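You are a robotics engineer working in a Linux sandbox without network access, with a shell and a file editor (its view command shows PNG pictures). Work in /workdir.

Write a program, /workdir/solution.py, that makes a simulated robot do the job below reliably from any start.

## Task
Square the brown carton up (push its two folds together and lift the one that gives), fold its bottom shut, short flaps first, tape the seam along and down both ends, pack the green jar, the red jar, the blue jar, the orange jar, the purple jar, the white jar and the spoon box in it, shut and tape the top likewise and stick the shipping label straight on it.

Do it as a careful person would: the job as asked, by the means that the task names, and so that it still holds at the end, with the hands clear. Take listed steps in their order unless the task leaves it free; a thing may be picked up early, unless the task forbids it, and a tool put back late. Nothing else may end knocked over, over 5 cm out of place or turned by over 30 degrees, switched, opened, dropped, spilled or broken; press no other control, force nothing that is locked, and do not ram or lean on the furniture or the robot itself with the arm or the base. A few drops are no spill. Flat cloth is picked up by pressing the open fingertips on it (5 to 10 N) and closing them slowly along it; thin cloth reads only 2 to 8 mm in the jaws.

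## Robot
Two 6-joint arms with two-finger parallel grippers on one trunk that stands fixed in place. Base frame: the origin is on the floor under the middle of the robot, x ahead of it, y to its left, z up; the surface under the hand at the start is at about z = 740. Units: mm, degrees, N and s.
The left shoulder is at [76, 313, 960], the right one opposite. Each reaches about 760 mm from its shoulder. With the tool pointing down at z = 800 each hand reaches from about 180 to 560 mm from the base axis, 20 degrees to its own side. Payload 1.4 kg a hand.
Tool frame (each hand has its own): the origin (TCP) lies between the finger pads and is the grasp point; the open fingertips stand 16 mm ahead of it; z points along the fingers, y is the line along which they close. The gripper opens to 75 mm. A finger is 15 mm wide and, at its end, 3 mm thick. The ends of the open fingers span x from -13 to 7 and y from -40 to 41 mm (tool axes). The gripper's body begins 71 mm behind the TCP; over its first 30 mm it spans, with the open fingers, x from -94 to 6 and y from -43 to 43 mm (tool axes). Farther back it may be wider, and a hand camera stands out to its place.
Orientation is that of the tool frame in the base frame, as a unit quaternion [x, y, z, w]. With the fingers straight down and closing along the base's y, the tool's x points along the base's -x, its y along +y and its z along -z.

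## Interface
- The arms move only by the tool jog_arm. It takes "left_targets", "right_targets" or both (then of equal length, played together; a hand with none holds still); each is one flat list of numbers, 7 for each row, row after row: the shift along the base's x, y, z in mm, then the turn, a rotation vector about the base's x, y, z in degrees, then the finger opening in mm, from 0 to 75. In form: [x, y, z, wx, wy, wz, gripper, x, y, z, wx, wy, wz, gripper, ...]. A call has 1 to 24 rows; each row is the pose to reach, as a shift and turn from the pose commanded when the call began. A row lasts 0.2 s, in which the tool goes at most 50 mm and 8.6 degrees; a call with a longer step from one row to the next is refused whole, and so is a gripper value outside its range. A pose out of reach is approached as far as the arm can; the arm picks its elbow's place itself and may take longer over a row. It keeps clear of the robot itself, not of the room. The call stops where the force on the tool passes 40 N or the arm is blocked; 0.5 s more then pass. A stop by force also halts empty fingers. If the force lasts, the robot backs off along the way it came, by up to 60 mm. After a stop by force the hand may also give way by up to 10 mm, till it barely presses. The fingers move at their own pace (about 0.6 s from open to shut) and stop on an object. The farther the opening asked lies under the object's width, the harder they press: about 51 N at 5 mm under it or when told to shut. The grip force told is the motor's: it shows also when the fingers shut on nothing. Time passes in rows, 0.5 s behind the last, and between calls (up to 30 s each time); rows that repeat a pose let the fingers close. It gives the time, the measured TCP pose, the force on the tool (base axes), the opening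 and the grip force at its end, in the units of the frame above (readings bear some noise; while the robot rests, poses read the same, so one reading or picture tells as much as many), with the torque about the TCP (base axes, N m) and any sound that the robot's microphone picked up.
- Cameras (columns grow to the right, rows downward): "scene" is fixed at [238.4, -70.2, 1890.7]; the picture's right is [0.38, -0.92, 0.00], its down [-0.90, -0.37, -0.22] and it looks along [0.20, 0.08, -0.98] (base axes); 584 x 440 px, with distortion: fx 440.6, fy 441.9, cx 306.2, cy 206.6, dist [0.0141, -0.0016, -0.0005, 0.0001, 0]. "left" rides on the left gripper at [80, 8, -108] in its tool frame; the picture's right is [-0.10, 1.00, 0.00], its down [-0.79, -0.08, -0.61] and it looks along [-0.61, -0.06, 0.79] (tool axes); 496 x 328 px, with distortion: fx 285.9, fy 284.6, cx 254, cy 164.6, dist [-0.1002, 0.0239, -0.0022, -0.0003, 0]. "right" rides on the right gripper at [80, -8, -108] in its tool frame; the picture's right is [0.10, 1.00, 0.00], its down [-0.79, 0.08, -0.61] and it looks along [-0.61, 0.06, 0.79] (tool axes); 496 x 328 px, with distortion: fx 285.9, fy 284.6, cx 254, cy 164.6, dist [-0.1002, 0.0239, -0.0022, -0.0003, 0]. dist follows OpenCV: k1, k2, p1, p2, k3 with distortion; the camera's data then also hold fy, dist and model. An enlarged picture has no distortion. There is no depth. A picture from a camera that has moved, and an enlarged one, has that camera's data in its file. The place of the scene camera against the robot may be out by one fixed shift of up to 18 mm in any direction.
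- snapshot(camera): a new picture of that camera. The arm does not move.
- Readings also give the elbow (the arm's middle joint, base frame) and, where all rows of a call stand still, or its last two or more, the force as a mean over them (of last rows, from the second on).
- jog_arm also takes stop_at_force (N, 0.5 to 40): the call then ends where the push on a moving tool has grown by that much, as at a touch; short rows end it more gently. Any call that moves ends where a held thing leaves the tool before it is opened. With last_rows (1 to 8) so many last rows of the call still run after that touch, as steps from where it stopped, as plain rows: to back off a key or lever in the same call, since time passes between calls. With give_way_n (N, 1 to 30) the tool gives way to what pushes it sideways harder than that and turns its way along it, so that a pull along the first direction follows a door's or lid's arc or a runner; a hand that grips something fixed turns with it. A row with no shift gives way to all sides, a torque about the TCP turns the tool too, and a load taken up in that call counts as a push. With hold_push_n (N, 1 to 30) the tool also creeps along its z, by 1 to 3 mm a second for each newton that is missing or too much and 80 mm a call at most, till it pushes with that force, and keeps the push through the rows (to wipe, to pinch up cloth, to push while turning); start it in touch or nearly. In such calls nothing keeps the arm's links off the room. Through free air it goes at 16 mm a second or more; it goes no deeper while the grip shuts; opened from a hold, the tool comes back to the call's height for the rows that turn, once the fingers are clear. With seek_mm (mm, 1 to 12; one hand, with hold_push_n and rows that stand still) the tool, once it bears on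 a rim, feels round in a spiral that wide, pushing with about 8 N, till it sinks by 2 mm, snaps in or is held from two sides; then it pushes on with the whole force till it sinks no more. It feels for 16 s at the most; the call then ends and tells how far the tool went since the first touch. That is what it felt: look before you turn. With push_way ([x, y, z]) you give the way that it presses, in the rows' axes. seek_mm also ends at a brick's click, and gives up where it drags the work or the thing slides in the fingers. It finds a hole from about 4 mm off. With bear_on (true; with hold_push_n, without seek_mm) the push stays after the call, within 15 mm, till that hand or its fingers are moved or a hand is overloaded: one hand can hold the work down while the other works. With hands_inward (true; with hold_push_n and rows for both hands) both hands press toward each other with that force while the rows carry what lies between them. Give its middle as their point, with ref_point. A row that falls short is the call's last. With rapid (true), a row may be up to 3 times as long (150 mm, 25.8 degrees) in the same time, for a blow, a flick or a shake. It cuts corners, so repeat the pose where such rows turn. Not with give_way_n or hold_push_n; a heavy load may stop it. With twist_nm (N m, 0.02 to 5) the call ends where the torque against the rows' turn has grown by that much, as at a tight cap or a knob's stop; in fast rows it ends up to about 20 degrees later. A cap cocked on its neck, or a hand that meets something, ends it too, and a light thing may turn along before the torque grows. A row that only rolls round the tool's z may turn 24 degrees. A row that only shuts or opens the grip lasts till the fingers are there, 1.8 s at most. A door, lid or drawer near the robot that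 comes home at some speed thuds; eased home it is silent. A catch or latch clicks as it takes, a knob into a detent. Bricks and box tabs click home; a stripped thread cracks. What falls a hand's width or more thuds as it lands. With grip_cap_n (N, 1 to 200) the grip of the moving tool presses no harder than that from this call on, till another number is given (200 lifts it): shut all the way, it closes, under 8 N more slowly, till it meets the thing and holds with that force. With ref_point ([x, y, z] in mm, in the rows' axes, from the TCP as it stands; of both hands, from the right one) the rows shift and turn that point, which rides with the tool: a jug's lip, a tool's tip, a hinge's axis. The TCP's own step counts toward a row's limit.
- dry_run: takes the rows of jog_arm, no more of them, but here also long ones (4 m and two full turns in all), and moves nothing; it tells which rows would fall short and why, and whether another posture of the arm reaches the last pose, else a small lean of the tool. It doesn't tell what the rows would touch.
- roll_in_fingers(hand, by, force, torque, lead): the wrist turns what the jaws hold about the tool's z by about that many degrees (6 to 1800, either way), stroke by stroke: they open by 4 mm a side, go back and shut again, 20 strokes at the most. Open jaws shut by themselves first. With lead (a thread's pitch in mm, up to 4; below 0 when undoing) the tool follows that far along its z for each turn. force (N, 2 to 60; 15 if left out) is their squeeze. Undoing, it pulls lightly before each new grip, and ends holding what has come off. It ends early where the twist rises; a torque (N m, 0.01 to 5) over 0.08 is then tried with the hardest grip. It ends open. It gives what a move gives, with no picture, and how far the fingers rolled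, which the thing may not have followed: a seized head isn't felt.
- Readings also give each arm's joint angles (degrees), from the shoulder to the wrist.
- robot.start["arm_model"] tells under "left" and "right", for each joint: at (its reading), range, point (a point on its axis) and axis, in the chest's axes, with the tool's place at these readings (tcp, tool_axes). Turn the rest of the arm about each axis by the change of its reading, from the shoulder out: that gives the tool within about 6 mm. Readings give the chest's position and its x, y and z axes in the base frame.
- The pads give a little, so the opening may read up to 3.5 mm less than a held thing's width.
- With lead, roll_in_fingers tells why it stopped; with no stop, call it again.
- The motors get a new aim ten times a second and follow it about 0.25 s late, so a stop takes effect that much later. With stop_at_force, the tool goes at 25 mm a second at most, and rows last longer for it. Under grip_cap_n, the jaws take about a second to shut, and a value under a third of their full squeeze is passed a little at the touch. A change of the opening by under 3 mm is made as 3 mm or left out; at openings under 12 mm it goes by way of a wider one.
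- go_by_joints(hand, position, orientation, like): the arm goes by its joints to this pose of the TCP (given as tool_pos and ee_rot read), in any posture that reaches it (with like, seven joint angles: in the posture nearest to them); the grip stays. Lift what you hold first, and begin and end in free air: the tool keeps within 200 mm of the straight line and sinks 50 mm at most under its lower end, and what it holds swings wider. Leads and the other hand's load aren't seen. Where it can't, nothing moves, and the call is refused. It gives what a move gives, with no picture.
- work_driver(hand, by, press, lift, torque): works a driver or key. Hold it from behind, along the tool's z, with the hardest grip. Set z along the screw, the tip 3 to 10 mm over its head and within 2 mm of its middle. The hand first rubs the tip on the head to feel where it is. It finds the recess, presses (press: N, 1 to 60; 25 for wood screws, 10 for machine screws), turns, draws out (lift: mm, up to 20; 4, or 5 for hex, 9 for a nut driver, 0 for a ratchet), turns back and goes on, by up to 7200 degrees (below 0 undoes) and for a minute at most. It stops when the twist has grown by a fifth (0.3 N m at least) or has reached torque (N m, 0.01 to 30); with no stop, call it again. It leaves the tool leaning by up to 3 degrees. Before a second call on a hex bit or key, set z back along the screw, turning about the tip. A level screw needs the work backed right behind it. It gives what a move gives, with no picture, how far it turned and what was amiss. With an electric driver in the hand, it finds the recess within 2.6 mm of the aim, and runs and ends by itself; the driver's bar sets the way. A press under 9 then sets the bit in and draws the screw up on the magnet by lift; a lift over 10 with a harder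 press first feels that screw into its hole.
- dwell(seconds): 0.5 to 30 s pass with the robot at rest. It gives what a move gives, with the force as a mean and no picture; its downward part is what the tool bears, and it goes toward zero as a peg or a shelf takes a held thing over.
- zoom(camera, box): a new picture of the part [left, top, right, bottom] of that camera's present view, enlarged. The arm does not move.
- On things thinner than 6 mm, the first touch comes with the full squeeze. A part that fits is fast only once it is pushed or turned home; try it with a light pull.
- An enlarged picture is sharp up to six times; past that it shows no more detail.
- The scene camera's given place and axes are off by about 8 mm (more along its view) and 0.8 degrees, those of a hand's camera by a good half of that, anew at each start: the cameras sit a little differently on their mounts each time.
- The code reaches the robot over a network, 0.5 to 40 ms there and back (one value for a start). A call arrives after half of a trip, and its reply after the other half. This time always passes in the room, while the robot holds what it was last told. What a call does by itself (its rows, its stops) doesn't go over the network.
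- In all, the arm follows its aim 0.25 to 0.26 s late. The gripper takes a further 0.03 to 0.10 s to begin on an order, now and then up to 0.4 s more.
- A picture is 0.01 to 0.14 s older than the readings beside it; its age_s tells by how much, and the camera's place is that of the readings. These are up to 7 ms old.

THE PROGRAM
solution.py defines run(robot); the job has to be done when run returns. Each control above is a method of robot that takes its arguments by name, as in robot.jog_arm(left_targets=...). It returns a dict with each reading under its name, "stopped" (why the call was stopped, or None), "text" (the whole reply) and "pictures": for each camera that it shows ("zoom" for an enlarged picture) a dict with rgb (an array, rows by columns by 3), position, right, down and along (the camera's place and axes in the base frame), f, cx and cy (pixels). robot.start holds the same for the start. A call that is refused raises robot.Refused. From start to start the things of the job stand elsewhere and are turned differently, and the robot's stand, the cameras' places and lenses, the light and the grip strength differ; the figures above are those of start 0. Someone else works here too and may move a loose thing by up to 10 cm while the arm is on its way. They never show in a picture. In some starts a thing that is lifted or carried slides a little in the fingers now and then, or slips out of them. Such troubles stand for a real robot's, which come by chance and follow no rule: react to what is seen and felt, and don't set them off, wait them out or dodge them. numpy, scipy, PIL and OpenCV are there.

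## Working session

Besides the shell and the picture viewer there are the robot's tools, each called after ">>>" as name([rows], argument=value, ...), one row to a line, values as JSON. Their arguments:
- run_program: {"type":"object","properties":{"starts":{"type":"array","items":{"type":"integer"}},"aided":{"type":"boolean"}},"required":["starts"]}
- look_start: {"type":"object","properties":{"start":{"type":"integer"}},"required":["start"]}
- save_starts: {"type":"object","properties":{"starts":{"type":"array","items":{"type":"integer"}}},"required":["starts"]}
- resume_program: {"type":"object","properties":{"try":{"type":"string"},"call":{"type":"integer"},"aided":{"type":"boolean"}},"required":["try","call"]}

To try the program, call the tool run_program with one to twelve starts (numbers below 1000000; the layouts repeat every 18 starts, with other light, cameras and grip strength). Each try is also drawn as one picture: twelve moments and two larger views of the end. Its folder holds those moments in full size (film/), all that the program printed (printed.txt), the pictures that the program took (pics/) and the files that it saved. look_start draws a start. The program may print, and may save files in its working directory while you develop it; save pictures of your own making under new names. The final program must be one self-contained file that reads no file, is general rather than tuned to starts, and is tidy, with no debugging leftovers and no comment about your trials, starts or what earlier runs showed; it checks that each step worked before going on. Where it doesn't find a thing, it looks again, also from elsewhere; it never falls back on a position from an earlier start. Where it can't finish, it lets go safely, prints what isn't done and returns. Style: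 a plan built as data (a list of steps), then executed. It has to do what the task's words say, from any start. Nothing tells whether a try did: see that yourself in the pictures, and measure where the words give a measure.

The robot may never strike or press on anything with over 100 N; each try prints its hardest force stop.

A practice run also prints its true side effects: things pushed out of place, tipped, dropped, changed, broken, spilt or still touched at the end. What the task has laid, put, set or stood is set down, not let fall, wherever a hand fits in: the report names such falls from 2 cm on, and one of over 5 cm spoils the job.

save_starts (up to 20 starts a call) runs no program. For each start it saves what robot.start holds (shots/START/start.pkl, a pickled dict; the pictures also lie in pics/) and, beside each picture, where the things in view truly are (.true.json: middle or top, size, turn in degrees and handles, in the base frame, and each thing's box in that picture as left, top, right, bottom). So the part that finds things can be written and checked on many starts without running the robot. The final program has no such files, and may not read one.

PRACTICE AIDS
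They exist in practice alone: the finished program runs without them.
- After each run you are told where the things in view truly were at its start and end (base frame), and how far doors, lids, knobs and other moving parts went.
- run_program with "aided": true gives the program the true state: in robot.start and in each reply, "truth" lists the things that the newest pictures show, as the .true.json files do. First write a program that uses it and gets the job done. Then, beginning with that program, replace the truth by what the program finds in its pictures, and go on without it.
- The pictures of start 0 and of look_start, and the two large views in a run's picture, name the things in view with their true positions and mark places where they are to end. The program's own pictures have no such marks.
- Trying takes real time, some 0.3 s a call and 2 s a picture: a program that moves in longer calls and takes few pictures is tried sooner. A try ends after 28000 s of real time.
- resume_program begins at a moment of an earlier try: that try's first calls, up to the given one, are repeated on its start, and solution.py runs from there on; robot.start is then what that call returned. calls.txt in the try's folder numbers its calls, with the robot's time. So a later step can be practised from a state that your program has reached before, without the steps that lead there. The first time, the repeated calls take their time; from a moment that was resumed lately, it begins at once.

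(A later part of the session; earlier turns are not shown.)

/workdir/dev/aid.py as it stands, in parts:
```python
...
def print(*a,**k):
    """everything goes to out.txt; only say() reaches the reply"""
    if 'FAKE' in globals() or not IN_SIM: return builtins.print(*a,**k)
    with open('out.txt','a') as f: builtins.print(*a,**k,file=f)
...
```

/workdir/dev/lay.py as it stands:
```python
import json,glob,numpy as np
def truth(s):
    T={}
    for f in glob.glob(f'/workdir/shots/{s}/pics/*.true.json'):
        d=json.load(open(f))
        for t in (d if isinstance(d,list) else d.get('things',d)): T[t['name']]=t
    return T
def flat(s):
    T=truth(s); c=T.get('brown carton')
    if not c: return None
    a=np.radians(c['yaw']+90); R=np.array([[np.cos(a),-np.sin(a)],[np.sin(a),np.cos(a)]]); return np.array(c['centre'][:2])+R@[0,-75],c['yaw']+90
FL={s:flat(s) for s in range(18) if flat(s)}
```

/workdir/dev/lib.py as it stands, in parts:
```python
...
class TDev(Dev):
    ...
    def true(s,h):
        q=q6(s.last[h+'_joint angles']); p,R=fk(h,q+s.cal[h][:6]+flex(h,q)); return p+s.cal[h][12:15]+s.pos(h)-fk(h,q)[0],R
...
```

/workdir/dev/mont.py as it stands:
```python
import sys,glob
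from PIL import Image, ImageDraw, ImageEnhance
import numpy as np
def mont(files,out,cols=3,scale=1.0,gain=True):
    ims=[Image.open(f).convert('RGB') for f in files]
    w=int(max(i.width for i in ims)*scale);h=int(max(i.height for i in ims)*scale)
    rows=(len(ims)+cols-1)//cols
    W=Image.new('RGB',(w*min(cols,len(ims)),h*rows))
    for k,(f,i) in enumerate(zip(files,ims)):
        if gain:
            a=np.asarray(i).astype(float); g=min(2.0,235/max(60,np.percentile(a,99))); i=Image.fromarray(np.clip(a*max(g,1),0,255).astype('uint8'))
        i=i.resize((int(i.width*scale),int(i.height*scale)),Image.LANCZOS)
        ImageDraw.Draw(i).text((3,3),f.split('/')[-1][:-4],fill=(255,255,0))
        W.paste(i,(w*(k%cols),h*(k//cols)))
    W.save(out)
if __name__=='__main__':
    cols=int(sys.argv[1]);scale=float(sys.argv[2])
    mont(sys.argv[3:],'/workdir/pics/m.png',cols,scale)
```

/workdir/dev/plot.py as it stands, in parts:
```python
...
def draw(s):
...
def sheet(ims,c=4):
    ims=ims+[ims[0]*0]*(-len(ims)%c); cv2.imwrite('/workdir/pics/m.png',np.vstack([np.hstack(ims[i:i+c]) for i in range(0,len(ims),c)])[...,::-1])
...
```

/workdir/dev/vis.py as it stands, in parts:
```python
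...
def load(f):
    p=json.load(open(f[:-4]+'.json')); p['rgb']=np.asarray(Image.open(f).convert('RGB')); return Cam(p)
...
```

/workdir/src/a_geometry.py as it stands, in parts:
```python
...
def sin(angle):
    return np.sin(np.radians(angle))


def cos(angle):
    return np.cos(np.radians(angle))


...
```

```bash
cd /workdir; ls -lt dev | head -60; ls runs | tail -50 | tr '\n' ' '
```

```text
total 400
-rw-r--r-- 1 agent agent    31 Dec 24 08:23 x18.py
-rwxr-xr-x 1 agent agent   221 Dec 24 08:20 offs.sh
-rw-r--r-- 1 agent agent  2221 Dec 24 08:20 off.py
-rw-r--r-- 1 agent agent  9469 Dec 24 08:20 aid.py
-rw-r--r-- 1 agent agent  1009 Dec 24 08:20 t46.py
-rw-r--r-- 1 agent agent    35 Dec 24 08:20 x17.py
-rw-r--r-- 1 agent agent  1023 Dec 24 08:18 t45.py
-rw-r--r-- 1 agent agent   807 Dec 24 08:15 t44.py
-rw-r--r-- 1 agent agent   640 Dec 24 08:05 t43.py
-rw-r--r-- 1 agent agent  1128 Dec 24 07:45 replay.py
-rw-r--r-- 1 agent agent  1006 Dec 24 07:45 x16.py
-rw-r--r-- 1 agent agent  1568 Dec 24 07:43 t42.py
-rw-r--r-- 1 agent agent  2681 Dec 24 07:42 t41.py
-rw-r--r-- 1 agent agent  1650 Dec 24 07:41 t40.py
-rw-r--r-- 1 agent agent   282 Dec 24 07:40 t36.py
-rw-r--r-- 1 agent agent  1170 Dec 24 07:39 t39.py
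-rw-r--r-- 1 agent agent  5616 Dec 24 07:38 t38.py
-rw-r--r-- 1 agent agent  2589 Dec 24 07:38 t37.py
-rw-r--r-- 1 agent agent  3292 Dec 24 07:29 x15.py
-rw-r--r-- 1 agent agent  1714 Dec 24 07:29 fake.py
-rw-r--r-- 1 agent agent   396 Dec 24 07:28 t35.py
-rw-r--r-- 1 agent agent  1537 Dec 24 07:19 t34.py
-rw-r--r-- 1 agent agent  1188 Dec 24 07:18 old.py
-rw-r--r-- 1 agent agent    21 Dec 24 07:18 x0.py
-rw-r--r-- 1 agent agent  3976 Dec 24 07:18 f_draft.py
-rw-r--r-- 1 agent agent   739 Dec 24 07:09 t33.py
-rw-r--r-- 1 agent agent   269 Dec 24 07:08 x14.py
-rw-r--r-- 1 agent agent  1090 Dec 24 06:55 t32.py
-rw-r--r-- 1 agent agent  1235 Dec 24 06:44 t31.py
-rw-r--r-- 1 agent agent   749 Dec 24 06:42 t30.py
-rw-r--r-- 1 agent agent   578 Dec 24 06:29 x13.py
-rw-r--r-- 1 agent agent   440 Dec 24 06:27 t28.py
-rw-r--r-- 1 agent agent  1073 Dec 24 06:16 t27.py
-rw-r--r-- 1 agent agent   480 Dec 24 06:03 x12.py
-rw-r--r-- 1 agent agent   620 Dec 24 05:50 x10.py
-rw-r--r-- 1 agent agent  1418 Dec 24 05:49 t26.py
-rw-r--r-- 1 agent agent  1150 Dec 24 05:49 t25.py
-rw-r--r-- 1 agent agent  1016 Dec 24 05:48 t24.py
-rw-r--r-- 1 agent agent  1150 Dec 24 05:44 x11.py
-rw-r--r-- 1 agent agent   418 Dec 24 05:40 t23.py
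-rw-r--r-- 1 agent agent   881 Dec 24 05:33 t22.py
-rw-r--r-- 1 agent agent   642 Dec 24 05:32 t21.py
-rw-r--r-- 1 agent agent   708 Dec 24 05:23 x9.py
-rw-r--r-- 1 agent agent   876 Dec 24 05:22 t20.py
-rw-r--r-- 1 agent agent  2090 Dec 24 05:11 pat.py
-rw-r--r-- 1 agent agent  1837 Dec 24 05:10 plot.py
-rw-r--r-- 1 agent agent  1968 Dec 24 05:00 x8.py
-rw-r--r-- 1 agent agent   422 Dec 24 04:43 t15.py
-rw-r--r-- 1 agent agent  1156 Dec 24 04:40 x7.py
-rw-r--r-- 1 agent agent   716 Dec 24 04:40 t14.py
-rw-r--r-- 1 agent agent  1081 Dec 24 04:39 t13.py
-rw-r--r-- 1 agent agent   622 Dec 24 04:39 t12.py
-rw-r--r-- 1 agent agent   985 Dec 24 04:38 x6.py
-rw-r--r-- 1 agent agent  1627 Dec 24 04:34 x5.py
-rw-r--r-- 1 agent agent   493 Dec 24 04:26 t11.py
-rw-r--r-- 1 agent agent  1498 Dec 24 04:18 x4.py
-rw-r--r-- 1 agent agent   906 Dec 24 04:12 x1.py
-rw-r--r-- 1 agent agent  1699 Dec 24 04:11 t8.py
-rw-r--r-- 1 agent agent  4753 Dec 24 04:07 x3.py
031_start6 032_start6 033_start6 034_start6 035_start6 036_start6 037_start6 038_start6 039_start6 040_start6 041_start6 042_start6 043_start6 044_start6 045_start6 046_start6 047_start6 048_start6 049_start6 050_start6 051_start6 052_start6 053_start6 054_start6 055_start6 056_start6 057_start0 057_start11 057_start14 057_start3 058_start0 058_start1 058_start10 058_start11 058_start2 058_start3 058_start4 058_start5 058_start6 058_start7 058_start8 058_start9 059_start1 059_start12 059_start13 059_start14 059_start15 059_start16 059_start17 059_start4 
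```

```bash
cd /workdir; cat runs/032_start6/printed.txt | cut -c1-220 | tail -12; echo; cat runs/033_start6/printed.txt | cut -c1-220 | tail -22; echo;  cat runs/034_start6/printed.txt | cut -c1-220 | tail -30; echo; cat runs/056_start6/printed.txt | cut -c1-220 | tail -30; cat dev/x5.py dev/x6.py dev/x7.py
```

```text
2.0083333333333333 [ 0.5 -0.5 -0.7]
0
[115]  |L p[308 4 902] e[-10 11 -8] F[  5.4  -5.1 -20.7] w44 |R p[473 -164 901] e[-5 9 4] F[ 1.1  1.4 -2.8] w22
0 roller [-152 -2 -48] e [92] axis [0 100 -0] F [ 0.5 -3.4 -4.3] felt [-0.1  0.2 -1.4] L [-6.12, 7.0, 25.76]     lw=89 rw=89? bbf=90 lbf=92 rbf=92? fbf=90 [318 -123 861] y-46 t90
 gun [515 -210 1003] [502 -202 1097] 75.0 92  model [518 -212 1003] [507 -202 1096]
1 roller [-126 -1 -49] e [92] axis [-1 100 -1] F [ 3.4 -0.4 -0.6] felt [ 5.1  0.2 -1.5] L [-5.88, 7.02, 26.11]     lw=90 rw=89? bbf=90 lbf=92 rbf=92? fbf=90 [318 -123 861] y-46 t90
[mark touch: call 122 t=231]
2 roller [-126 -2 -5] e [90] axis [-0 100 -0] F [ 3.4 -0.7 -1.1] felt [3.5 0.4 0.1] L [-5.73, 6.79, 25.58]     lw=90 rw=89? bbf=90 lbf=92 rbf=92? fbf=90 [318 -123 861] y-46 t90
5 roller [-102 2 11] e [83] axis [0 100 1] F [-0.4 -0.5 -4.1] felt [ 0.5  0.7 -3.1] L [-5.55, 6.35, 25.11]     lw=90 rw=89? bbf=90 lbf=92 rbf=92? fbf=90 [318 -123 861] y-46 t90
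6 roller [-41 2 11] e [72] axis [0 100 1] F [-0.  -0.6 -3.9] felt [ 0.5  0.7 -3.9] L [-5.4, 6.31, 24.55]     lw=90 rw=89? bbf=90 lbf=92 rbf=92? fbf=90 [318 -123 861] y-46 t90
 gun [401 -96 1071] [367 -64 1153] -42.0 91  model [403 -97 1071] [372 -64 1154]
[mark half: call 132 t=242]

5.5 roller [-120 -1 -50] e [93] axis [-1 100 -0] F [ 5.1 -0.2 -0.8] felt [ 5.4  0.8 -1.8] w 21.9     lw=90? rw=89? bbf=90 lbf=92 rbf=92? fbf=90 [318 -123 861] y-46 t90
[125] ['heard: rip']
5.5 roller [-120 -1 -40] e [93] axis [-1 100 -0] F [4.8 1.6 1.5] felt [ 5.5 -0.   0.7] w 21.9     lw=90? rw=89? bbf=90 lbf=92 rbf=92 fbf=90 [318 -123 861] y-46 t90
7.5 roller [-116 1 -38] e [94] axis [-1 100 0] F [ 6.9 -1.  -1.1] felt [ 6.1 -0.3  0.1] w 21.9     lw=90? rw=89? bbf=90 lbf=92 rbf=92 fbf=90 [318 -123 861] y-46 t90
7.5 roller [-116 2 -29] e [93] axis [-1 100 1] F [6.8 0.2 0.7] felt [7.  0.7 1. ] w 21.9     lw=90? rw=89? bbf=90 lbf=92 rbf=92? fbf=90 [318 -123 861] y-46 t90
10 roller [-110 3 -27] e [94] axis [-1 100 1] F [ 9.1 -1.3 -1.4] felt [ 9.9  1.3 -1.4] w 22.2     lw=90? rw=89? bbf=90 lbf=92 rbf=92? fbf=90 [318 -123 861] y-46 t90
[135] ['heard: rip']
10 roller [-109 4 -17] e [95] axis [-1 100 1] F [ 8.9 -0.3  0.1] felt [8.5 0.  1.2] w 22.4     lw=90? rw=89? bbf=90 lbf=92 rbf=92? fbf=90 [318 -123 861] y-46 t90
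5 roller [-121 30 -8] e [80] axis [3 100 9] F [ 2.7  0.5 -0.8] felt [ 3.  -0.3 -0.2] w 21.9     lw=90? rw=89? bbf=90 lbf=92 rbf=92? fbf=90 [318 -123 861] y-46 t90
[141] ['heard: rip']
6 roller [-50 9 9] e [70] axis [1 100 3] F [ 1.2  0.1 -6.7] felt [ 1.2  0.7 -9.1] w 21.9     lw=90 rw=89? bbf=90 lbf=93 rbf=92? fbf=90 [318 -123 861] y-46 t90
 gun [404 -108 1070] [368 -73 1151] -43.0 91  model [404 -108 1069] [373 -72 1150]
[mark half: call 143 t=255]

[-0.7  0.7 -0. ] [-0.7  0.7  0. ]
[144] ['heard: rip']
s5 roller [11 2 10] e [73] axis [-1 100 1] F [ 1.1  0.2 -5.7] felt [ 1.1 -0.4 -6.2] w 21.9     lw=90 rw=89? bbf=90 lbf=93 rbf=92? fbf=90 [318 -123 861] y-46 t90
let go roller [11 1 10] e [73] axis [-1 100 1] F [ 0.9 -0.4 -6.6] felt [ 1.  -0.4 -6.6] w 21.9     lw=90 rw=89? bbf=90 lbf=93 rbf=92? fbf=90 [319 -123 861] y-46 t90
1.6550243639084408 [ 0.1 -0.9 -0.4] [-1 -50 1] 1.6570069789886475
[151] ['heard: rip, rip, rip']
8 roller [115 -4 10] e [48] axis [-1 100 -0] F [ 1.9  1.1 -4.8] felt [ 1.4 -0.8 -6.8] w 21.9     lw=90 rw=89? bbf=90 lbf=93 rbf=92? fbf=90 [317 -120 864] y-46 t90
[mark end: call 153 t=271]
12.189999999999996
[mark anchor: call 182 t=302]
[183] ['heard: rip']
11 roller [116 8 -7] e [38] axis [1 100 2] F [-4.6 -1.1  1.4] felt [-4.2 -1.  -0.2] w 21.9     lw=90? rw=89? bbf=90 lbf=91 rbf=91 fbf=90 [323 -127 861] y-44 t90
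[186] ['heard: rip']
12 roller [117 5 -47] e [38] axis [1 100 1] F [-5.7 -0.9 -1. ] felt [-6.  -0.3 -2.3] w 21.9     lw=90? rw=89? bbf=90 lbf=91 rbf=91 fbf=90 [323 -128 861] y-44 t90
[mark down: call 188 t=308]
[189] ['heard: snap']
13 roller [122 0 -47] e [64] axis [1 100 -0] F [-3.3 -0.6 -1.9] felt [-3.6  0.5 -0.2] w 21.9     lw=90? rw=89? bbf=90 lbf=91 rbf=91 fbf=90 [323 -128 861] y-44 t90
14 roller [166 -4 -38] e [67] axis [0 100 -1] F [-0.9 -2.  -3.1] felt [ 0.7 -1.   0.2] w 21.9     lw=90? rw=89? bbf=90 lbf=91 rbf=91 fbf=90 [323 -128 861] y-44 t90
[mark cut: call 195 t=315]

[453] borne |L p[380 8 833] e[-5 4 -3] F[  1.1  -0.8 -16.3] w42
     lw=90 rw=90 bbf=90? lbf=90? rbf=90? fbf=90? btf=90 ltf=90 rtf=90 ftf=90 [499 -12 787] y-50 t90
[458] ['heard: rip']
1 roller [-115 -4 -49] e [94] axis [-2 100 -1] F [6.3 0.8 1.4] felt [ 7.1  0.7 -0.3] w 21.9     lw=90 rw=90 bbf=90 lbf=90? rbf=90? fbf=90? btf=90 ltf=90 rtf=90 ftf=90 [499 -12 787] y-50 t90
[461] ['heard: rip, rip, rip, rip']
[462] ['heard: rip']
7 roller [7 8 5] e [90] axis [-2 100 3] F [ 0.1  3.  -2.5] felt [ 1.3  1.1 -7.5] w 21.9     lw=90 rw=90 bbf=90 lbf=90? rbf=90? fbf=90? btf=90 ltf=90 rtf=90 ftf=90 [499 -11 787] y-50 t90
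[467] ['heard: rip, rip, rip']
9 roller [93 -4 5] e [52] axis [-2 100 0] F [ 3.5  4.  -2.1] felt [ 1.7 -1.1 -6.5] w 21.9     lw=90 rw=90 bbf=90? lbf=90? rbf=90? fbf=90? btf=90 ltf=90 rtf=90 ftf=90 [499 -11 787] y-50 t90
[485] borne |L p[428 35 834] e[-3 1 -0] F[  0.6  -0.2 -12.9] w0
[486] ['heard: rip, rip, rip']
down roller [117 4 -48] e [39] axis [1 100 1] F [-7.5 -0.6 -2.2] felt [-7.6 -0.6 -2.3] w 21.9     lw=90 rw=90 bbf=90 lbf=90? rbf=90? fbf=90? btf=90 ltf=90 rtf=90 ftf=90 [499 -11 787] y-50 t90
[489] ['heard: snap, rip, snap']
cut roller [165 -6 -40] e [67] axis [-1 100 -1] F [0.7 3.3 2.9] felt [-0.1  0.5 -0.6] w 21.9     lw=90 rw=90 bbf=90? lbf=90? rbf=90? fbf=90? btf=90 ltf=90 rtf=90 ftf=90 [499 -12 787] y-50 t90
   box off [0 0 0] 0.0 90
     lw=90 rw=90 bbf=90? lbf=90? rbf=90? fbf=90? btf=90 ltf=90 rtf=90 ftf=90 [499 -12 787] y-50 t90
[mark taped: call 503 t=955]
2.008082137267772
1.9680767461762532 2.13526912816101 2.125708038002769 [-0.   0.8 -0.6] [-0.   0.4 -0.9] [ 0.2 -0.2 -1. ]
over [5 33 54] -6 52 [847.0, 937.0] 
     lw=90 rw=90 bbf=90 lbf=90? rbf=90? fbf=90? btf=90 ltf=90 rtf=90 ftf=90 [499 -12 787] y-50 t90
laid [3 31 9] 0 0 [834.0, 860.0] 
     lw=90 rw=90 bbf=90 lbf=90? rbf=90? fbf=90? btf=90 ltf=90 rtf=90 ftf=90 [499 -12 787] y-50 t90
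[522] borne |L p[394 -32 832] e[-4 6 -2] F[ 0.2 -0.9 -9.6] w0
out [-2 30 -3] 0 0 [834.0, 835.0] 
     lw=90 rw=90 bbf=90 lbf=90? rbf=90? fbf=90? btf=90 ltf=90 rtf=90 ftf=90 [499 -12 787] y-50 t90
wiped [-2 30 -3] 0 0 [834.0, 835.0] 
     lw=90 rw=90 bbf=90 lbf=90? rbf=90? fbf=90? btf=90 ltf=90 rtf=90 ftf=90 [499 -12 787] y-50 t90
end [-2 30 -3] 0 0 [834.0, 835.0] 
     lw=90 rw=90 bbf=90 lbf=90? rbf=90? fbf=90? btf=90 ltf=90 rtf=90 ftf=90 [499 -12 787] y-50 t90
def run(robot):
    d=resume(robot,'027','yaw')
    try:
        box=true_box(d,1)
        def rep(tag,N):
            r=d.call('dwell',seconds=.6); print(tag,*[f"{h} n={-np.array(r[h+'_mean force'])@N[h]:.1f}" for h in HANDS],end=''); d.ang()
        for pair,A,fl,F,how in((SHORT_FLAPS,(0,15,30,50,70,90,110,130,145,160),(0,0,0,0),(0,3,4,4,4,4,4,4,4,4),dict(opening=62,radius=46)),(LONG_FLAPS,(0,8,16,25,35,45,60,75,90),(90,0,90,0),(0,2,4,5,5,5,5,4,4),dict(radius=58))):
            sides=sides_by_hand(box,pair); d.things['carton']=box_solids(box,fl)
            t0=time.time(); O=plan_flaps(d,box,sides,A,fl,**how); P={h:O[h].way for h in HANDS}; W={h:along(hinge(box,sides[h])@rot(X,-np.array((0,)+A)),Y) for h in HANDS}
            print({h:(O[h].merit.round(2),P[h][0][:3,2],P[h][0][:3,0]) for h in HANDS},time.time()-t0)
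            for h in HANDS: d.travel(h,P[h][0],O[h].opening[0])
            for i in range(1,len(A)+1):
                d.move(speed=12,**{h:Aim(P[h][i],None,F[i-1]*W[h][i]) for h in HANDS})
                if i>2: rep(A[i-1],{h:W[h][i] for h in HANDS})
            d.call('dwell',seconds=2); rep('held',{h:W[h][i] for h in HANDS}); d.zoom_at(place(box),400)
            back=range(i-1,5,-1) if pair==SHORT_FLAPS else range(i-1,4,-1)
            d.move(speed=12,**{h:[Aim(P[h][j]) for j in back] for h in HANDS}); 
            d.move(speed=15,hold=3,**{h:[Aim(shift(0,0,60)@d.arms[h].aim)] for h in HANDS}); d.ang('rest'); box=true_box(d,1)
        d.things['carton']=box_solids(box,(90,50,90,50)); d.go_home(*HANDS); d.zoom_at(place(box),400); d.ang()
        d.mark('long')
    finally: d.save()
def run(robot):
    d=Dev(robot,None); import re
    out=[]; rng=np.random.default_rng(1); n=0
    for it in range(4000):
        h='right' if it%3 else 'left'; a=d.arms[h]
        end=vec(rng.uniform(-40,260),rng.uniform(-160,160),rng.uniform(780,1350))
        R=rot(Z,rng.uniform(-30,130)*SIDE[h])@rot(Y,-rng.uniform(0,110))@rot(X,rng.uniform(-60,60))@rot(Z,rng.uniform(-110,110))@DOWN
        P=shift(end+np.linspace(200,0,21)[:,None]*X)@R
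        q=inverse(h,P)
        if joint_room(q).min()<3: continue
        B=arm_balls(h,P,75)
        if gap_between(B,d.arms[OTHER[h]].balls()).min()<30: continue
        if (np.hypot(B[-1,:,0],B[-1,:,1])-B[-1,:,3]).min()>110: continue
        rows=[float(x) for p in P for x in(*place(p-a.command),*turn_between(a.command,p),75)]
        r=robot.dry_run(**{h+'_targets':rows}); out.append((h,P,r['text'])); n+=1
        if n<=4: print(h,end,r['text'][:700])
        if n>=90: break
    pickle.dump(out,open('probe.pkl','wb')); print(n,it)
def run(robot):
    d=resume(robot,'029','long')
    try:
        d.things['robot']=Cell(robot).things['robot']; d.things.pop('mount')
        d.things['feeder']=[block(on_table(483,-465),(-57,-55,0),(105,55,76))]
        gun=true_gun(d); d.things['gun']=gun_solids(gun); d.gun0=gun; print(d.truth['red tape gun'])
        spot=plan_gun_turn(d,gun,20); print(I(place(spot)),heading(spot))
        d.grasp=gun_grasp(0,0); take_gun(d,gun,d.grasp); d.zoom_at(place(gun)+vec(80,0,50),330); gun_now(d,'lifted')
        lay_gun(d,spot,d.grasp); d.snap('scene'); print(d.truth['red tape gun']); d.mark('laid')
        gun=true_gun(d) if 'FAKE' not in globals() else spot; d.spot=gun
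        d.grasp=gun_grasp(1,20); take_gun(d,gun,d.grasp); d.zoom_at(place(gun)+vec(80,50,50),330); d.snap('right'); gun_now(d,'lifted'); d.st()
        box=true_box(d,1); seam=box@shift(0,0,49); G,N=tape_way(seam); print(I(place(seam)),heading(seam)); print([int(x) for x in joint_room(d.arms['right'].joints_for(G@d.grasp))])
        d.travel('right',shift(0,0,40)@G[0]@d.grasp); d.snap('scene'); gun_now(d,'ready'); d.snap('right'); d.st(); d.mark('held')
    finally: d.save()
```

```bash
cd /workdir; ls runs/056_start6 runs/056_start6/pics | head -60; grep -i -n "tape" runs/056_start6/*.txt | cut -c1-400 | head; ls runs/059_start17 runs/059_start17/film
```

```text
runs/056_start6:
calls.txt
film
film.png
log.pkl
pics
printed.txt
solution.py
state_taped.pkl

runs/056_start6/pics:
527_scene.json
527_scene.png
533_zoom.json
533_zoom.png
537_zoom.json
537_zoom.png
543_zoom.json
543_zoom.png
562_zoom.json
562_zoom.png
565_zoom.json
565_zoom.png
578_scene.json
578_scene.png
584_zoom.json
584_zoom.png
586_zoom.json
586_zoom.png
600_zoom.json
600_zoom.png
604_zoom.json
604_zoom.png
608_zoom.json
608_zoom.png
runs/056_start6/printed.txt:18:[mark taped: call 503 t=955]
runs/059_start17:
calls.txt
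film
film.png
out.txt
pics
printed.txt
solution.py
state_0.pkl
state_1.pkl
state_2.pkl
state_3.pkl
state_4.pkl
state_5.pkl
state_6.pkl
views.pkl

runs/059_start17/film:
00_0s.png
01_56s.png
02_95s.png
03_175s.png
04_245s.png
05_377s.png
06_472s.png
07_577s.png
08_616s.png
09_709s.png
10_807s.png
11_887s.png
```

```bash
cd /workdir; python3 dev/mont.py 3 0.8 runs/056_start6/pics/{533,537,543,562,565,608}_zoom.png; python3 - <<'E'
import pickle
L=pickle.load(open('/workdir/runs/056_start6/log.pkl','rb'))
seen={}
for r in L:
    for t in r.get('truth',[]): seen[t['name']]=t
for n,t in seen.items(): print(str(t)[:260])
E
```

```text
{'name': 'brown carton', 'centre': [499.0, -12.0, 787.0], 'size': [220.0, 91.0, 4.0], 'yaw': -50.0, 'tilt': 90, 'foot_top_z': [742.0, 833.0]}
{'name': 'shipping label', 'centre': [418.0, -82.0, 835.0], 'size': [76.0, 114.0, 0.0], 'yaw': 40.0, 'tilt': 0, 'foot_top_z': [834.0, 835.0]}
{'name': 'red tape gun', 'centre': [373.0, -321.0, 769.0], 'size': [307.0, 125.0, 58.0], 'yaw': 42.0, 'tilt': 0, 'foot_top_z': [740.0, 798.0], 'handles': [[314.0, -396.0, 769.0]]}
{'name': 'brown carton left top flap', 'centre': [393.0, -5.0, 829.0], 'handles': [[412.0, -28.0, 829.0]], 'moves': 'turns', 'axis': [0.76, 0.65, 0.0], 'pivot': [368.0, 24.0, 829.0], 'now': 90.0, 'shut_open': [90.0, 0.0]}
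{'name': 'brown carton back top flap', 'centre': [411.0, -87.0, 833.0], 'handles': [[434.0, -67.0, 833.0]], 'moves': 'turns', 'axis': [-0.64, 0.77, 0.0], 'pivot': [382.0, -111.0, 833.0], 'now': 90.3, 'shut_open': [90.0, 0.0]}
{'name': 'brown carton front top flap', 'centre': [470.0, -36.0, 833.0], 'handles': [[447.0, -55.0, 833.0]], 'moves': 'turns', 'axis': [0.64, -0.77, 0.0], 'pivot': [499.0, -12.0, 833.0], 'now': 90.2, 'shut_open': [90.0, 0.0]}
{'name': 'brown carton left wall', 'centre': [368.0, 24.0, 787.0], 'moves': 'turns', 'axis': [0.0, 0.0, -1.0], 'pivot': [312.0, -26.0, 787.0], 'now': 89.6, 'shut_open': [90.0, 0.0]}
{'name': 'brown carton back wall', 'centre': [382.0, -111.0, 787.0], 'moves': 'turns', 'axis': [0.0, 0.0, -1.0], 'pivot': [454.0, -194.0, 787.0], 'now': 90.4, 'shut_open': [90.0, 0.0]}
{'name': 'brown carton right top flap', 'centre': [488.0, -118.0, 829.0], 'handles': [[468.0, -95.0, 829.0]], 'moves': 'turns', 'axis': [-0.76, -0.65, 0.0], 'pivot': [513.0, -147.0, 829.0], 'now': 90.0, 'shut_open': [90.0, 0.0]}
{'name': 'label feeder', 'centre': [509.0, -465.0, 777.0], 'size': [120.0, 118.0, 75.0], 'yaw': -90.0, 'tilt': 0, 'foot_top_z': [740.0, 815.0]}
{'name': 'brown carton right wall', 'centre': [512.0, -147.0, 787.0], 'moves': 'turns', 'axis': [0.0, 0.0, -1.0], 'pivot': [568.0, -97.0, 787.0], 'now': 89.6, 'shut_open': [90.0, 0.0]}
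{'name': 'bearing bush', 'centre': [408.0, -660.0, 749.0], 'size': [26.0, 26.0, 18.0], 'yaw': -90.0, 'tilt': 0, 'foot_top_z': [740.0, 758.0]}
{'name': 'thrust washer', 'centre': [473.0, -660.0, 743.0], 'size': [26.0, 26.0, 7.0], 'yaw': -90.0, 'tilt': 0, 'foot_top_z': [740.0, 747.0]}
{'name': 'thumb nut', 'centre': [468.0, -730.0, 747.0], 'size': [26.0, 26.0, 14.0], 'yaw': -90.0, 'tilt': 0, 'foot_top_z': [740.0, 754.0]}
{'name': 'leaflet', 'centre': [737.0, -80.0, 873.0], 'size': [420.0, 193.0, 265.0], 'yaw': -90.0, 'tilt': 0, 'foot_top_z': [740.0, 1005.0]}
{'name': 'brown carton back bottom flap', 'centre': [411.0, -87.0, 742.0], 'handles': [[457.0, -95.0, 742.0]], 'moves': 'turns', 'axis': [0.64, -0.77, 0.0], 'pivot': [382.0, -111.0, 742.0], 'now': 90.0, 'shut_open': [90.0, 0.0]}
{'name': 'red baby shorts', 'centre': [434.0, 470.0, 768.0], 'corners': [[526.0, 427.0, 758.0], [490.0, 547.0, 752.0], [364.0, 544.0, 752.0], [369.0, 400.0, 772.0]], 'top_z': 811.0, 'own_corners': [[416.0, 415.0, 745.0], [380.0, 486.0, 745.0], [438.0, 509.0, 7
{'name': 'laundry basket', 'centre': [438.0, 475.0, 772.0], 'size': [210.0, 280.0, 65.0], 'yaw': -90.0, 'tilt': 0, 'foot_top_z': [740.0, 805.0]}
{'name': 'mill bowl', 'centre': [593.0, -755.0, 790.0], 'size': [208.0, 156.0, 101.0], 'yaw': -90.0, 'tilt': 0, 'foot_top_z': [740.0, 841.0]}
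```

View /workdir/pics/m.png

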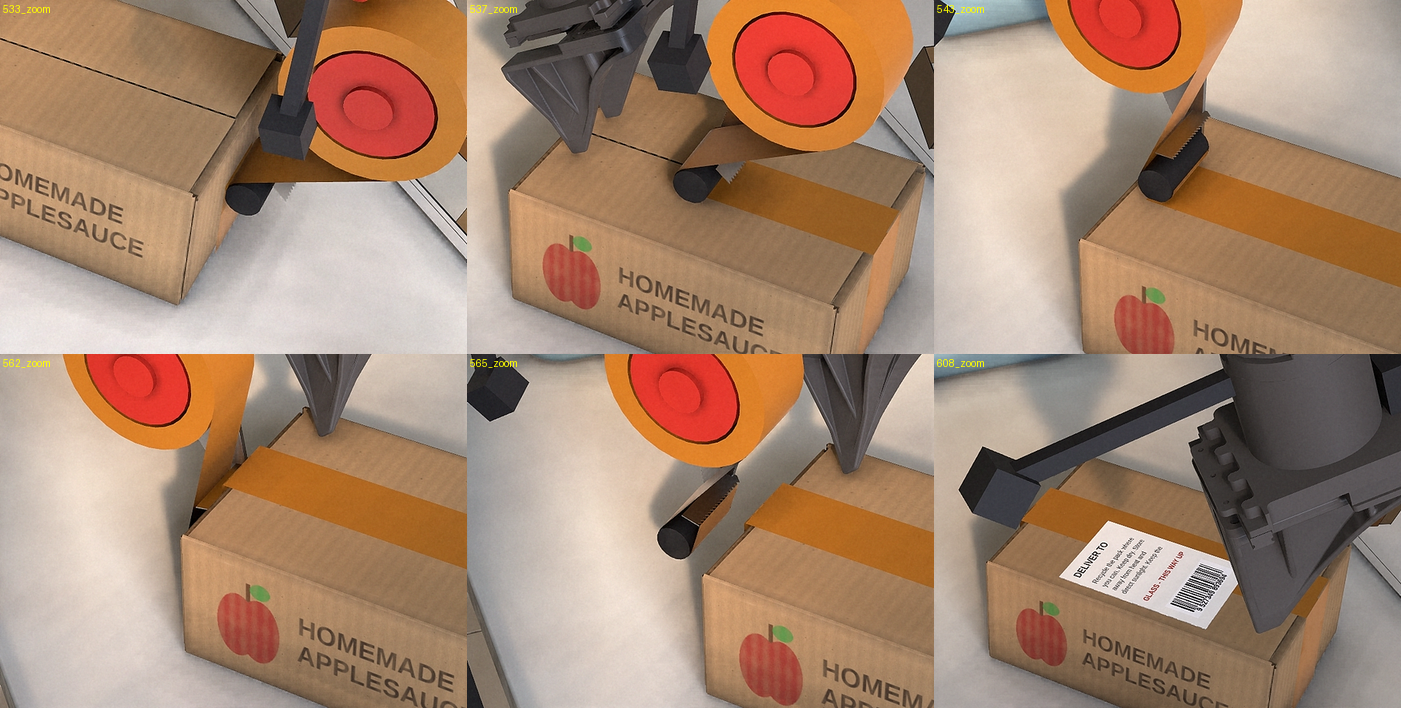

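```bash
cd /workdir; ls shots | tr '\n' ' '; cat dev/plot.py; python3 - <<'E'
import json,glob,numpy as np
for s in range(18):
    T={}
    for f in glob.glob(f'/workdir/shots/{s}/pics/*.true.json'):
        j=json.load(open(f)); j=j if isinstance(j,list) else j.get('things',j)
        for t in j: T[t['name']]=t
    def ext(t):
        c=np.array(t['centre'][:2]); a=np.radians(t['yaw']); sx,sy=t['size'][:2]
        P=np.array([c+np.array([np.cos(a)*i*sx/2-np.sin(a)*j*sy/2,np.sin(a)*i*sx/2+np.cos(a)*j*sy/2]) for i in(-1,1) for j in(-1,1)]); return P.min(0),P.max(0)
    own=[n for n in T if 'carton' in n or n.endswith(' jar') and n.split()[0] in 'green red blue orange purple white' or n in('spoon box','red tape gun','label feeder','shipping label','leaflet')]
    fe=ext(T['label feeder']); g=T['red tape gun']
    o=[(n,*ext(t),t['foot_top_z'][1]) for n,t in T.items() if n not in own and 'size' in t and t['centre'][1]<0]
    o.sort(key=lambda x:-x[2][1])
    print(s,'gun',g['handles'][0][:2],g['yaw'],'feeder y',round(fe[0][1]),'x',round(fe[0][0]),[(n,[int(a[0]),int(b[0])],int(b[1]),z) for n,a,b,z in o[:2]])
E
```

```text
0 1 10 11 12 13 14 15 16 17 2 3 4 5 6 7 8 9 import sys; sys.path.insert(0,'/workdir/dev'); sys.path.insert(0,'/workdir')
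import lay, numpy as np, cv2
COL={'green':(0,160,0),'red':(220,0,0),'blue':(0,0,255),'orange':(255,140,0),'purple':(150,0,200),'white':(130,130,130)}
K=.26
def px(p): p=np.asarray(p,float); return np.stack([(620-p[...,1])*K,(900-p[...,0])*K],-1)
def rect(im,c,sz,yaw,col):
    a=np.radians(yaw); R=np.array([[np.cos(a),-np.sin(a)],[np.sin(a),np.cos(a)]]); P=np.array(c[:2])+(np.array([[1,1],[1,-1],[-1,-1],[-1,1]])*np.array(sz[:2])/2)@R.T
    cv2.polylines(im,[np.int32(px(P)*8)],True,col,1,cv2.LINE_AA,3)
def draw(s):
    im=np.full((int(860*K),int(1260*K),3),255,'uint8'); T=lay.truth(s)
    for y in(300,-300): cv2.circle(im,tuple(np.int32(px([60,y]))),int(550*K),(225,225,225),1,cv2.LINE_AA); cv2.circle(im,tuple(np.int32(px([60,y]))),3,(0,0,0),-1)
    rect(im,(400,0),(8,8),0,(0,0,0))
    if s in lay.FL: c,y=lay.FL[s]; rect(im,c,(241,370),y,(150,90,30))
    for n,t in T.items():
        if n.endswith('jar'): cv2.circle(im,tuple(np.int32(px(t['centre']))),int(24*K),COL[n.split()[0]],-1,cv2.LINE_AA)
        elif 'carton' not in n and 'size' in t and 'centre' in t: rect(im,t['centre'],t['size'],t['yaw'],{'s':(170,150,0),'r':(200,0,0)}.get(n[0],(0,120,160)))
    cv2.putText(im,str(s),(3,14),0,.5,(0,0,0)); im[-1]=im[:,-1]=0; return im
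def sheet(ims,c=4):
    ims=ims+[ims[0]*0]*(-len(ims)%c); cv2.imwrite('/workdir/pics/m.png',np.vstack([np.hstack(ims[i:i+c]) for i in range(0,len(ims),c)])[...,::-1])
if __name__=='__main__':
    sheet([draw(s) for s in range(18)])
    for s in range(18):
        T=lay.truth(s); print(s,[int(np.hypot(t['centre'][0]-60,t['centre'][1]-300)) for n,t in T.items() if n.endswith('jar') or n=='spoon box'],[n for n in T if 'carton' not in n and 'jar' not in n and n not in('spoon box','shipping label','red tape gun')])Traceback (most recent call last):
  File "<stdin>", line 11, in <module>
KeyError: 'label feeder'
```

```bash
cd /workdir; cat dev/lay.py | head -20; python3 dev/plot.py | cut -c1-250
```

```text
import json,glob,numpy as np
def truth(s):
    T={}
    for f in glob.glob(f'/workdir/shots/{s}/pics/*.true.json'):
        d=json.load(open(f))
        for t in (d if isinstance(d,list) else d.get('things',d)): T[t['name']]=t
    return T
def flat(s):
    T=truth(s); c=T.get('brown carton')
    if not c: return None
    a=np.radians(c['yaw']+90); R=np.array([[np.cos(a),-np.sin(a)],[np.sin(a),np.cos(a)]]); return np.array(c['centre'][:2])+R@[0,-75],c['yaw']+90
FL={s:flat(s) for s in range(18) if flat(s)}
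0 [408, 409, 663, 525, 676, 490, 637] ['red baby shorts', 'laundry basket']
1 [255, 246, 257, 348, 570, 592, 467] []
2 [364, 464, 591, 364, 238, 582, 525] []
3 [267, 200, 332, 453, 476, 371, 536] []
4 [430, 316, 514, 715, 319, 390, 608] []
5 [592, 542, 470, 621, 715, 670, 436] []
6 [230, 192, 407, 264, 555, 386, 548] []
7 [205, 382, 288, 184, 571, 502, 496] []
8 [405, 286, 434, 540, 539, 246, 648] []
9 [264, 335, 407, 606, 562, 443, 497] []
10 [273, 255, 384, 377, 497, 479, 590] []
11 [333, 303, 438, 334, 618, 507, 540] ['bearing bush', 'thumb nut', 'label feeder']
12 [182, 258, 224, 365, 525, 415, 578] []
13 [149, 238, 315, 337, 445, 404, 569] []
14 [323, 405, 684, 720, 518, 624, 643] []
15 [659, 300, 354, 401, 475, 510, 597] []
16 [340, 471, 719, 654, 725, 447, 604] []
17 [222, 301, 545, 218, 537, 219, 408] []
```

View /workdir/pics/m.png

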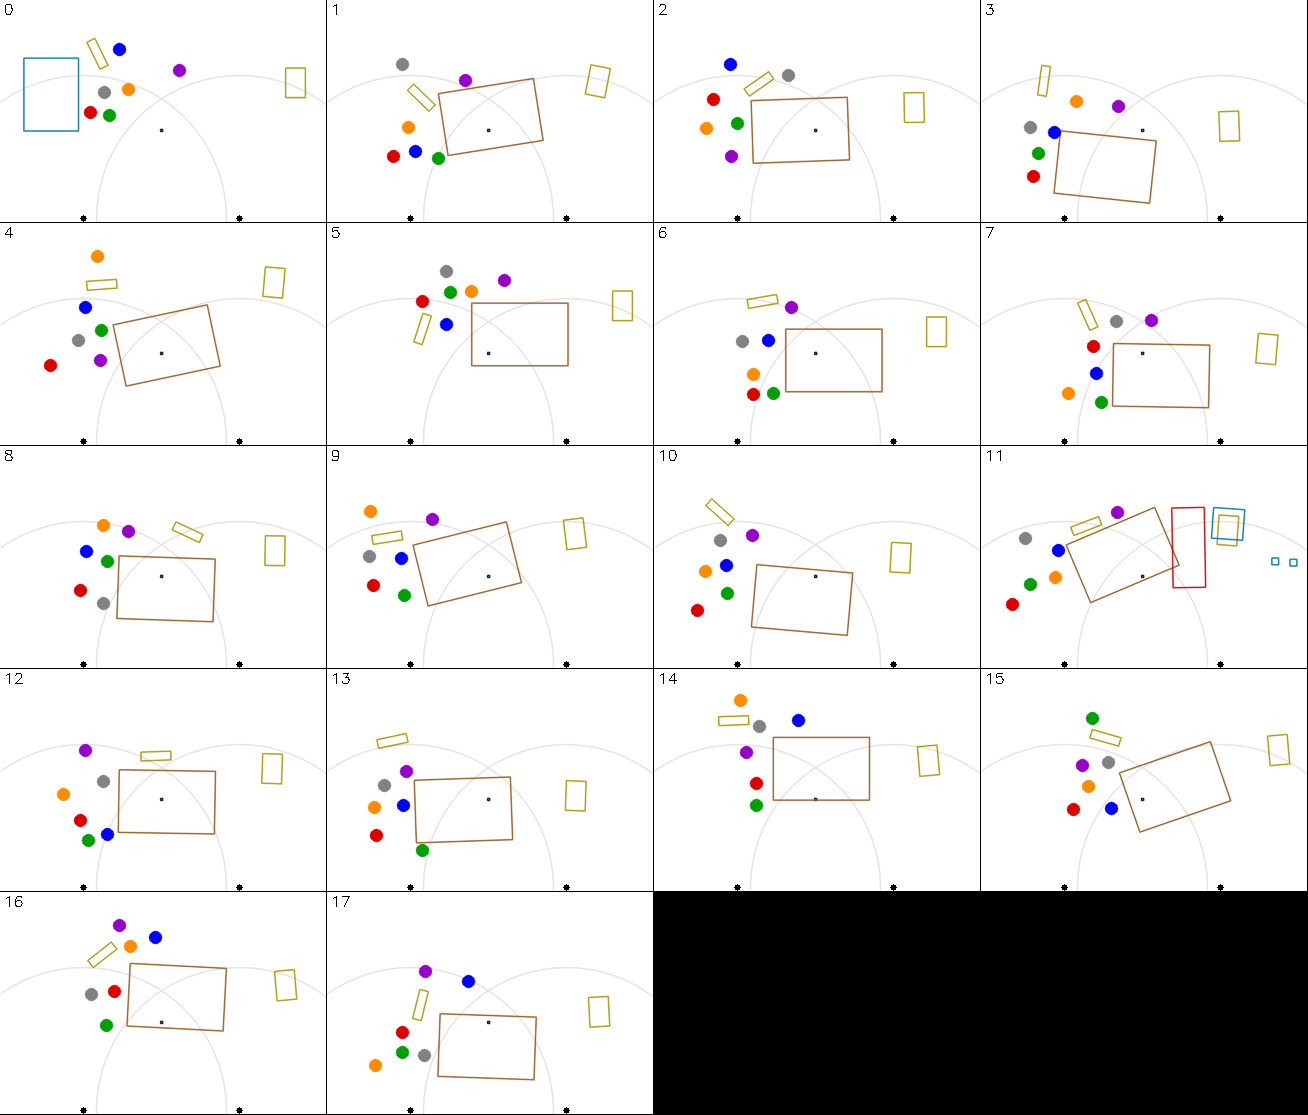

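```bash
cd /workdir; cat > dev/t47.py <<'E'
import sys,glob,pickle; sys.path.insert(0,'/workdir/dev')
import numpy as np, lay, plot
ALL={}
for s in range(18):
    T=dict(lay.truth(s))
    for f in sorted(glob.glob(f'/workdir/runs/05[789]_start{s}/state_[s23]*.pkl')):
        for n,t in pickle.load(open(f,'rb'))['truth'].items(): T.setdefault(n,t)
    ALL[s]=T
pickle.dump(ALL,open('/workdir/dev/layouts.pkl','wb'))
lay.truth=lambda s:ALL[s]; lay.FL={s:lay.flat(s) for s in range(18)}
plot.px=lambda p:np.stack([(700-np.asarray(p,float)[...,1])*.21,(950-np.asarray(p,float)[...,0])*.21],-1); 
plot.sheet([plot.draw(s)[:190] for s in range(18)])
def ext(t):
    c=np.array(t['centre'][:2]); a=np.radians(t['yaw']); sx,sy=t['size'][:2]
    P=np.array([c+np.array([np.cos(a)*i*sx/2-np.sin(a)*j*sy/2,np.sin(a)*i*sx/2+np.cos(a)*j*sy/2]) for i in(-1,1) for j in(-1,1)]); return P.min(0),P.max(0)
for s,T in ALL.items():
    if 'label feeder' not in T: print(s,'-'); continue
    own=[n for n in T if 'carton' in n or n.endswith(' jar') and n.split()[0] in 'green red blue orange purple white' or n in('spoon box','red tape gun','label feeder','shipping label','leaflet')]
    fe=ext(T['label feeder']); g=T['red tape gun']
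    o=[(n,*ext(t),t['foot_top_z'][1]) for n,t in T.items() if n not in own and 'size' in t and t['centre'][1]<0]
    o.sort(key=lambda x:-x[2][1])
    print(s,'gun',g['handles'][0][:2],g['yaw'],'feeder y',round(fe[0][1]),'x',round(fe[0][0]),[(n,[int(a[0]),int(b[0])],int(b[1]),z) for n,a,b,z in o[:2]])
E
python3 dev/t47.py
```

```text
0 gun [414.0, -402.0] 2.0 feeder y -575 x 550 [('bearing bush', [495, 521], -697, 758.0), ('thrust washer', [560, 586], -697, 747.0)]
1 gun [379.0, -298.0] 5.0 feeder y -495 x 546 [('thrust washer', [510, 536], -597, 747.0), ('bearing bush', [445, 471], -597, 758.0)]
2 gun [338.0, -236.0] 0.0 feeder y -439 x 454 [('bearing bush', [395, 421], -547, 758.0), ('thrust washer', [460, 486], -547, 747.0)]
3 gun [269.0, -200.0] 6.0 feeder y -394 x 381 [('bearing bush', [345, 371], -497, 758.0), ('thrust washer', [410, 436], -497, 747.0)]
4 -
5 gun [414.0, -402.0] 2.0 feeder y -575 x 550 [('bearing bush', [495, 521], -697, 758.0), ('thrust washer', [560, 586], -697, 747.0)]
6 gun [314.0, -352.0] 2.0 feeder y -525 x 450 [('bearing bush', [395, 421], -647, 758.0), ('thrust washer', [460, 486], -647, 747.0)]
7 gun [275.0, -334.0] 0.0 feeder y -546 x 379 [('bearing bush', [345, 371], -647, 758.0), ('thrust washer', [410, 436], -647, 747.0)]
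8 gun [304.0, -301.0] 3.0 feeder y -497 x 465 [('thrust washer', [460, 486], -597, 747.0), ('bearing bush', [395, 421], -597, 758.0)]
9 gun [330.0, -189.0] 0.0 feeder y -396 x 524 [('bearing bush', [445, 471], -497, 758.0), ('thrust washer', [510, 536], -497, 747.0)]
10 gun [332.0, -185.0] -1.0 feeder y -391 x 436 [('bearing bush', [395, 421], -497, 758.0), ('thrust washer', [460, 486], -497, 747.0)]
11 gun [418.0, -196.0] 1.0 feeder y -393 x 539 [('bearing bush', [445, 471], -497, 758.0), ('thrust washer', [510, 536], -497, 747.0)]
12 -
13 -
14 gun [462.0, -281.0] -2.0 feeder y -497 x 511 [('bearing bush', [545, 571], -597, 758.0), ('thrust washer', [610, 636], -597, 747.0)]
15 gun [409.0, -387.0] -2.0 feeder y -586 x 552 [('bearing bush', [495, 521], -697, 758.0), ('thrust washer', [560, 586], -697, 747.0)]
16 gun [458.0, -340.0] -2.0 feeder y -540 x 505 []
17 gun [318.0, -296.0] 2.0 feeder y -486 x 404 [('thrust washer', [460, 486], -597, 747.0), ('bearing bush', [395, 421], -597, 758.0)]
```

View /workdir/pics/m.png

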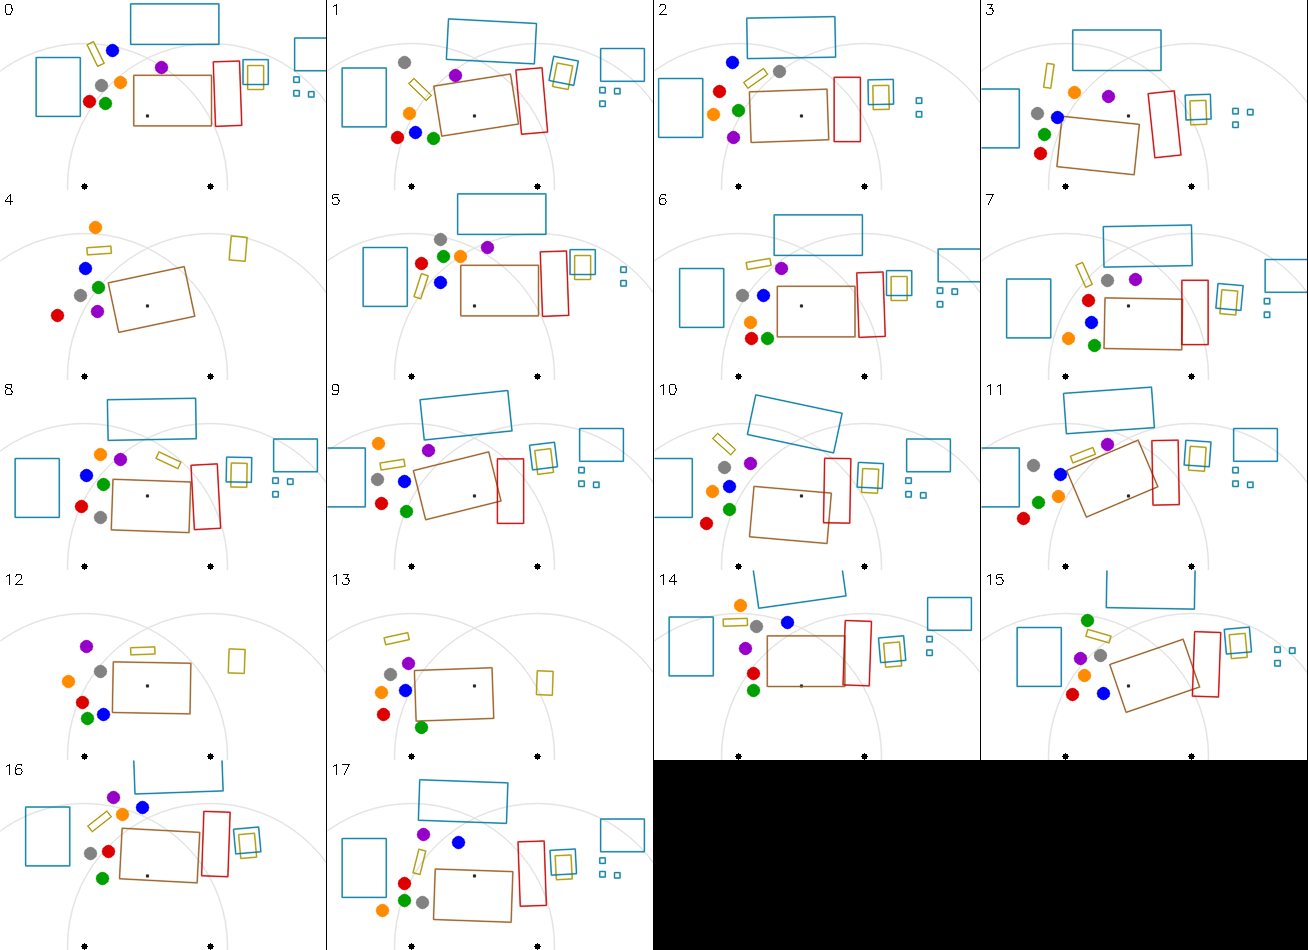

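```bash
cd /workdir; sed -n '362,384p' runs/059_start17/calls.txt | cut -c1-100 | tr '\n' ';'; ls runs/059_start17/pics | grep scene.png | tr '\n' ' '; tail -5 runs/059_start17/printed.txt; sed -n '/9 roller/,$p' runs/059_start17/out.txt | cut -c1-200
```

```text
362 650.4 s jog_arm;363 651.4 s dwell;364 651.5 s snapshot;365 656.9 s jog_arm;366 660.6 s jog_arm;367 661.6 s dwell;368 661.6 s snapshot;369 663.4 s jog_arm;370 664.9 s jog_arm;371 666.8 s jog_arm;372 669.6 s jog_arm;373 672.3 s jog_arm;374 672.3 s snapshot;375 673.6 s jog_arm;376 675.0 s jog_arm;377 676.1 s jog_arm;378 678.9 s jog_arm;379 681.1 s jog_arm;380 682.3 s jog_arm;381 684.5 s jog_arm;382 685.6 s dwell;383 685.6 s snapshot;384 687.8 s jog_arm;000_scene.png 309_scene.png 311_scene.png 313_scene.png 331_scene.png 333_scene.png 335_scene.png 352_scene.png 368_scene.png 385_scene.png 387_scene.png 389_scene.png 417_scene.png 469_scene.png 497_scene.png 526_scene.png FAILED 6 tape the bottom ['stopped in row 8 (right hand): the force on the tool passed ', 'the left hand slid off the lid', 'there is no room for the hands']
9 roller [99 15 -13] e [53] axis [-0 100 5] F [-3.4 -6.8 -9.7] felt [ 3.2 -0.8 -1. ] w 21.9     lw=92 rw=92? bbf=53 lbf=90 rbf=89 fbf=53 [227 118 861] y-53 t90
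[450] borne |L p[407 83 890] e[-1 8 -12] F[-1.3  1.7 -5.7] w0
tape the bottom: the left hand slid off the lid
   at expect:25 < bear_down:1819 < tape:1871 < tape_seam:2320 < attempt:2408 [450]
     lw=92? rw=92 bbf=85 lbf=90 rbf=89 fbf=53 [229 123 861] y-52 t90
[454] ['heard: crash, snap']
tape the bottom: there is no room for the hands
   at expect:25 < best:655 < look:870 < locate:1126 < find_box:1153 < find_box:2551 < attempt:2407 [478]
     lw=90 rw=90 bbf=45 lbf=90 rbf=89 fbf=10 [256 161 859] y-30 t78
```

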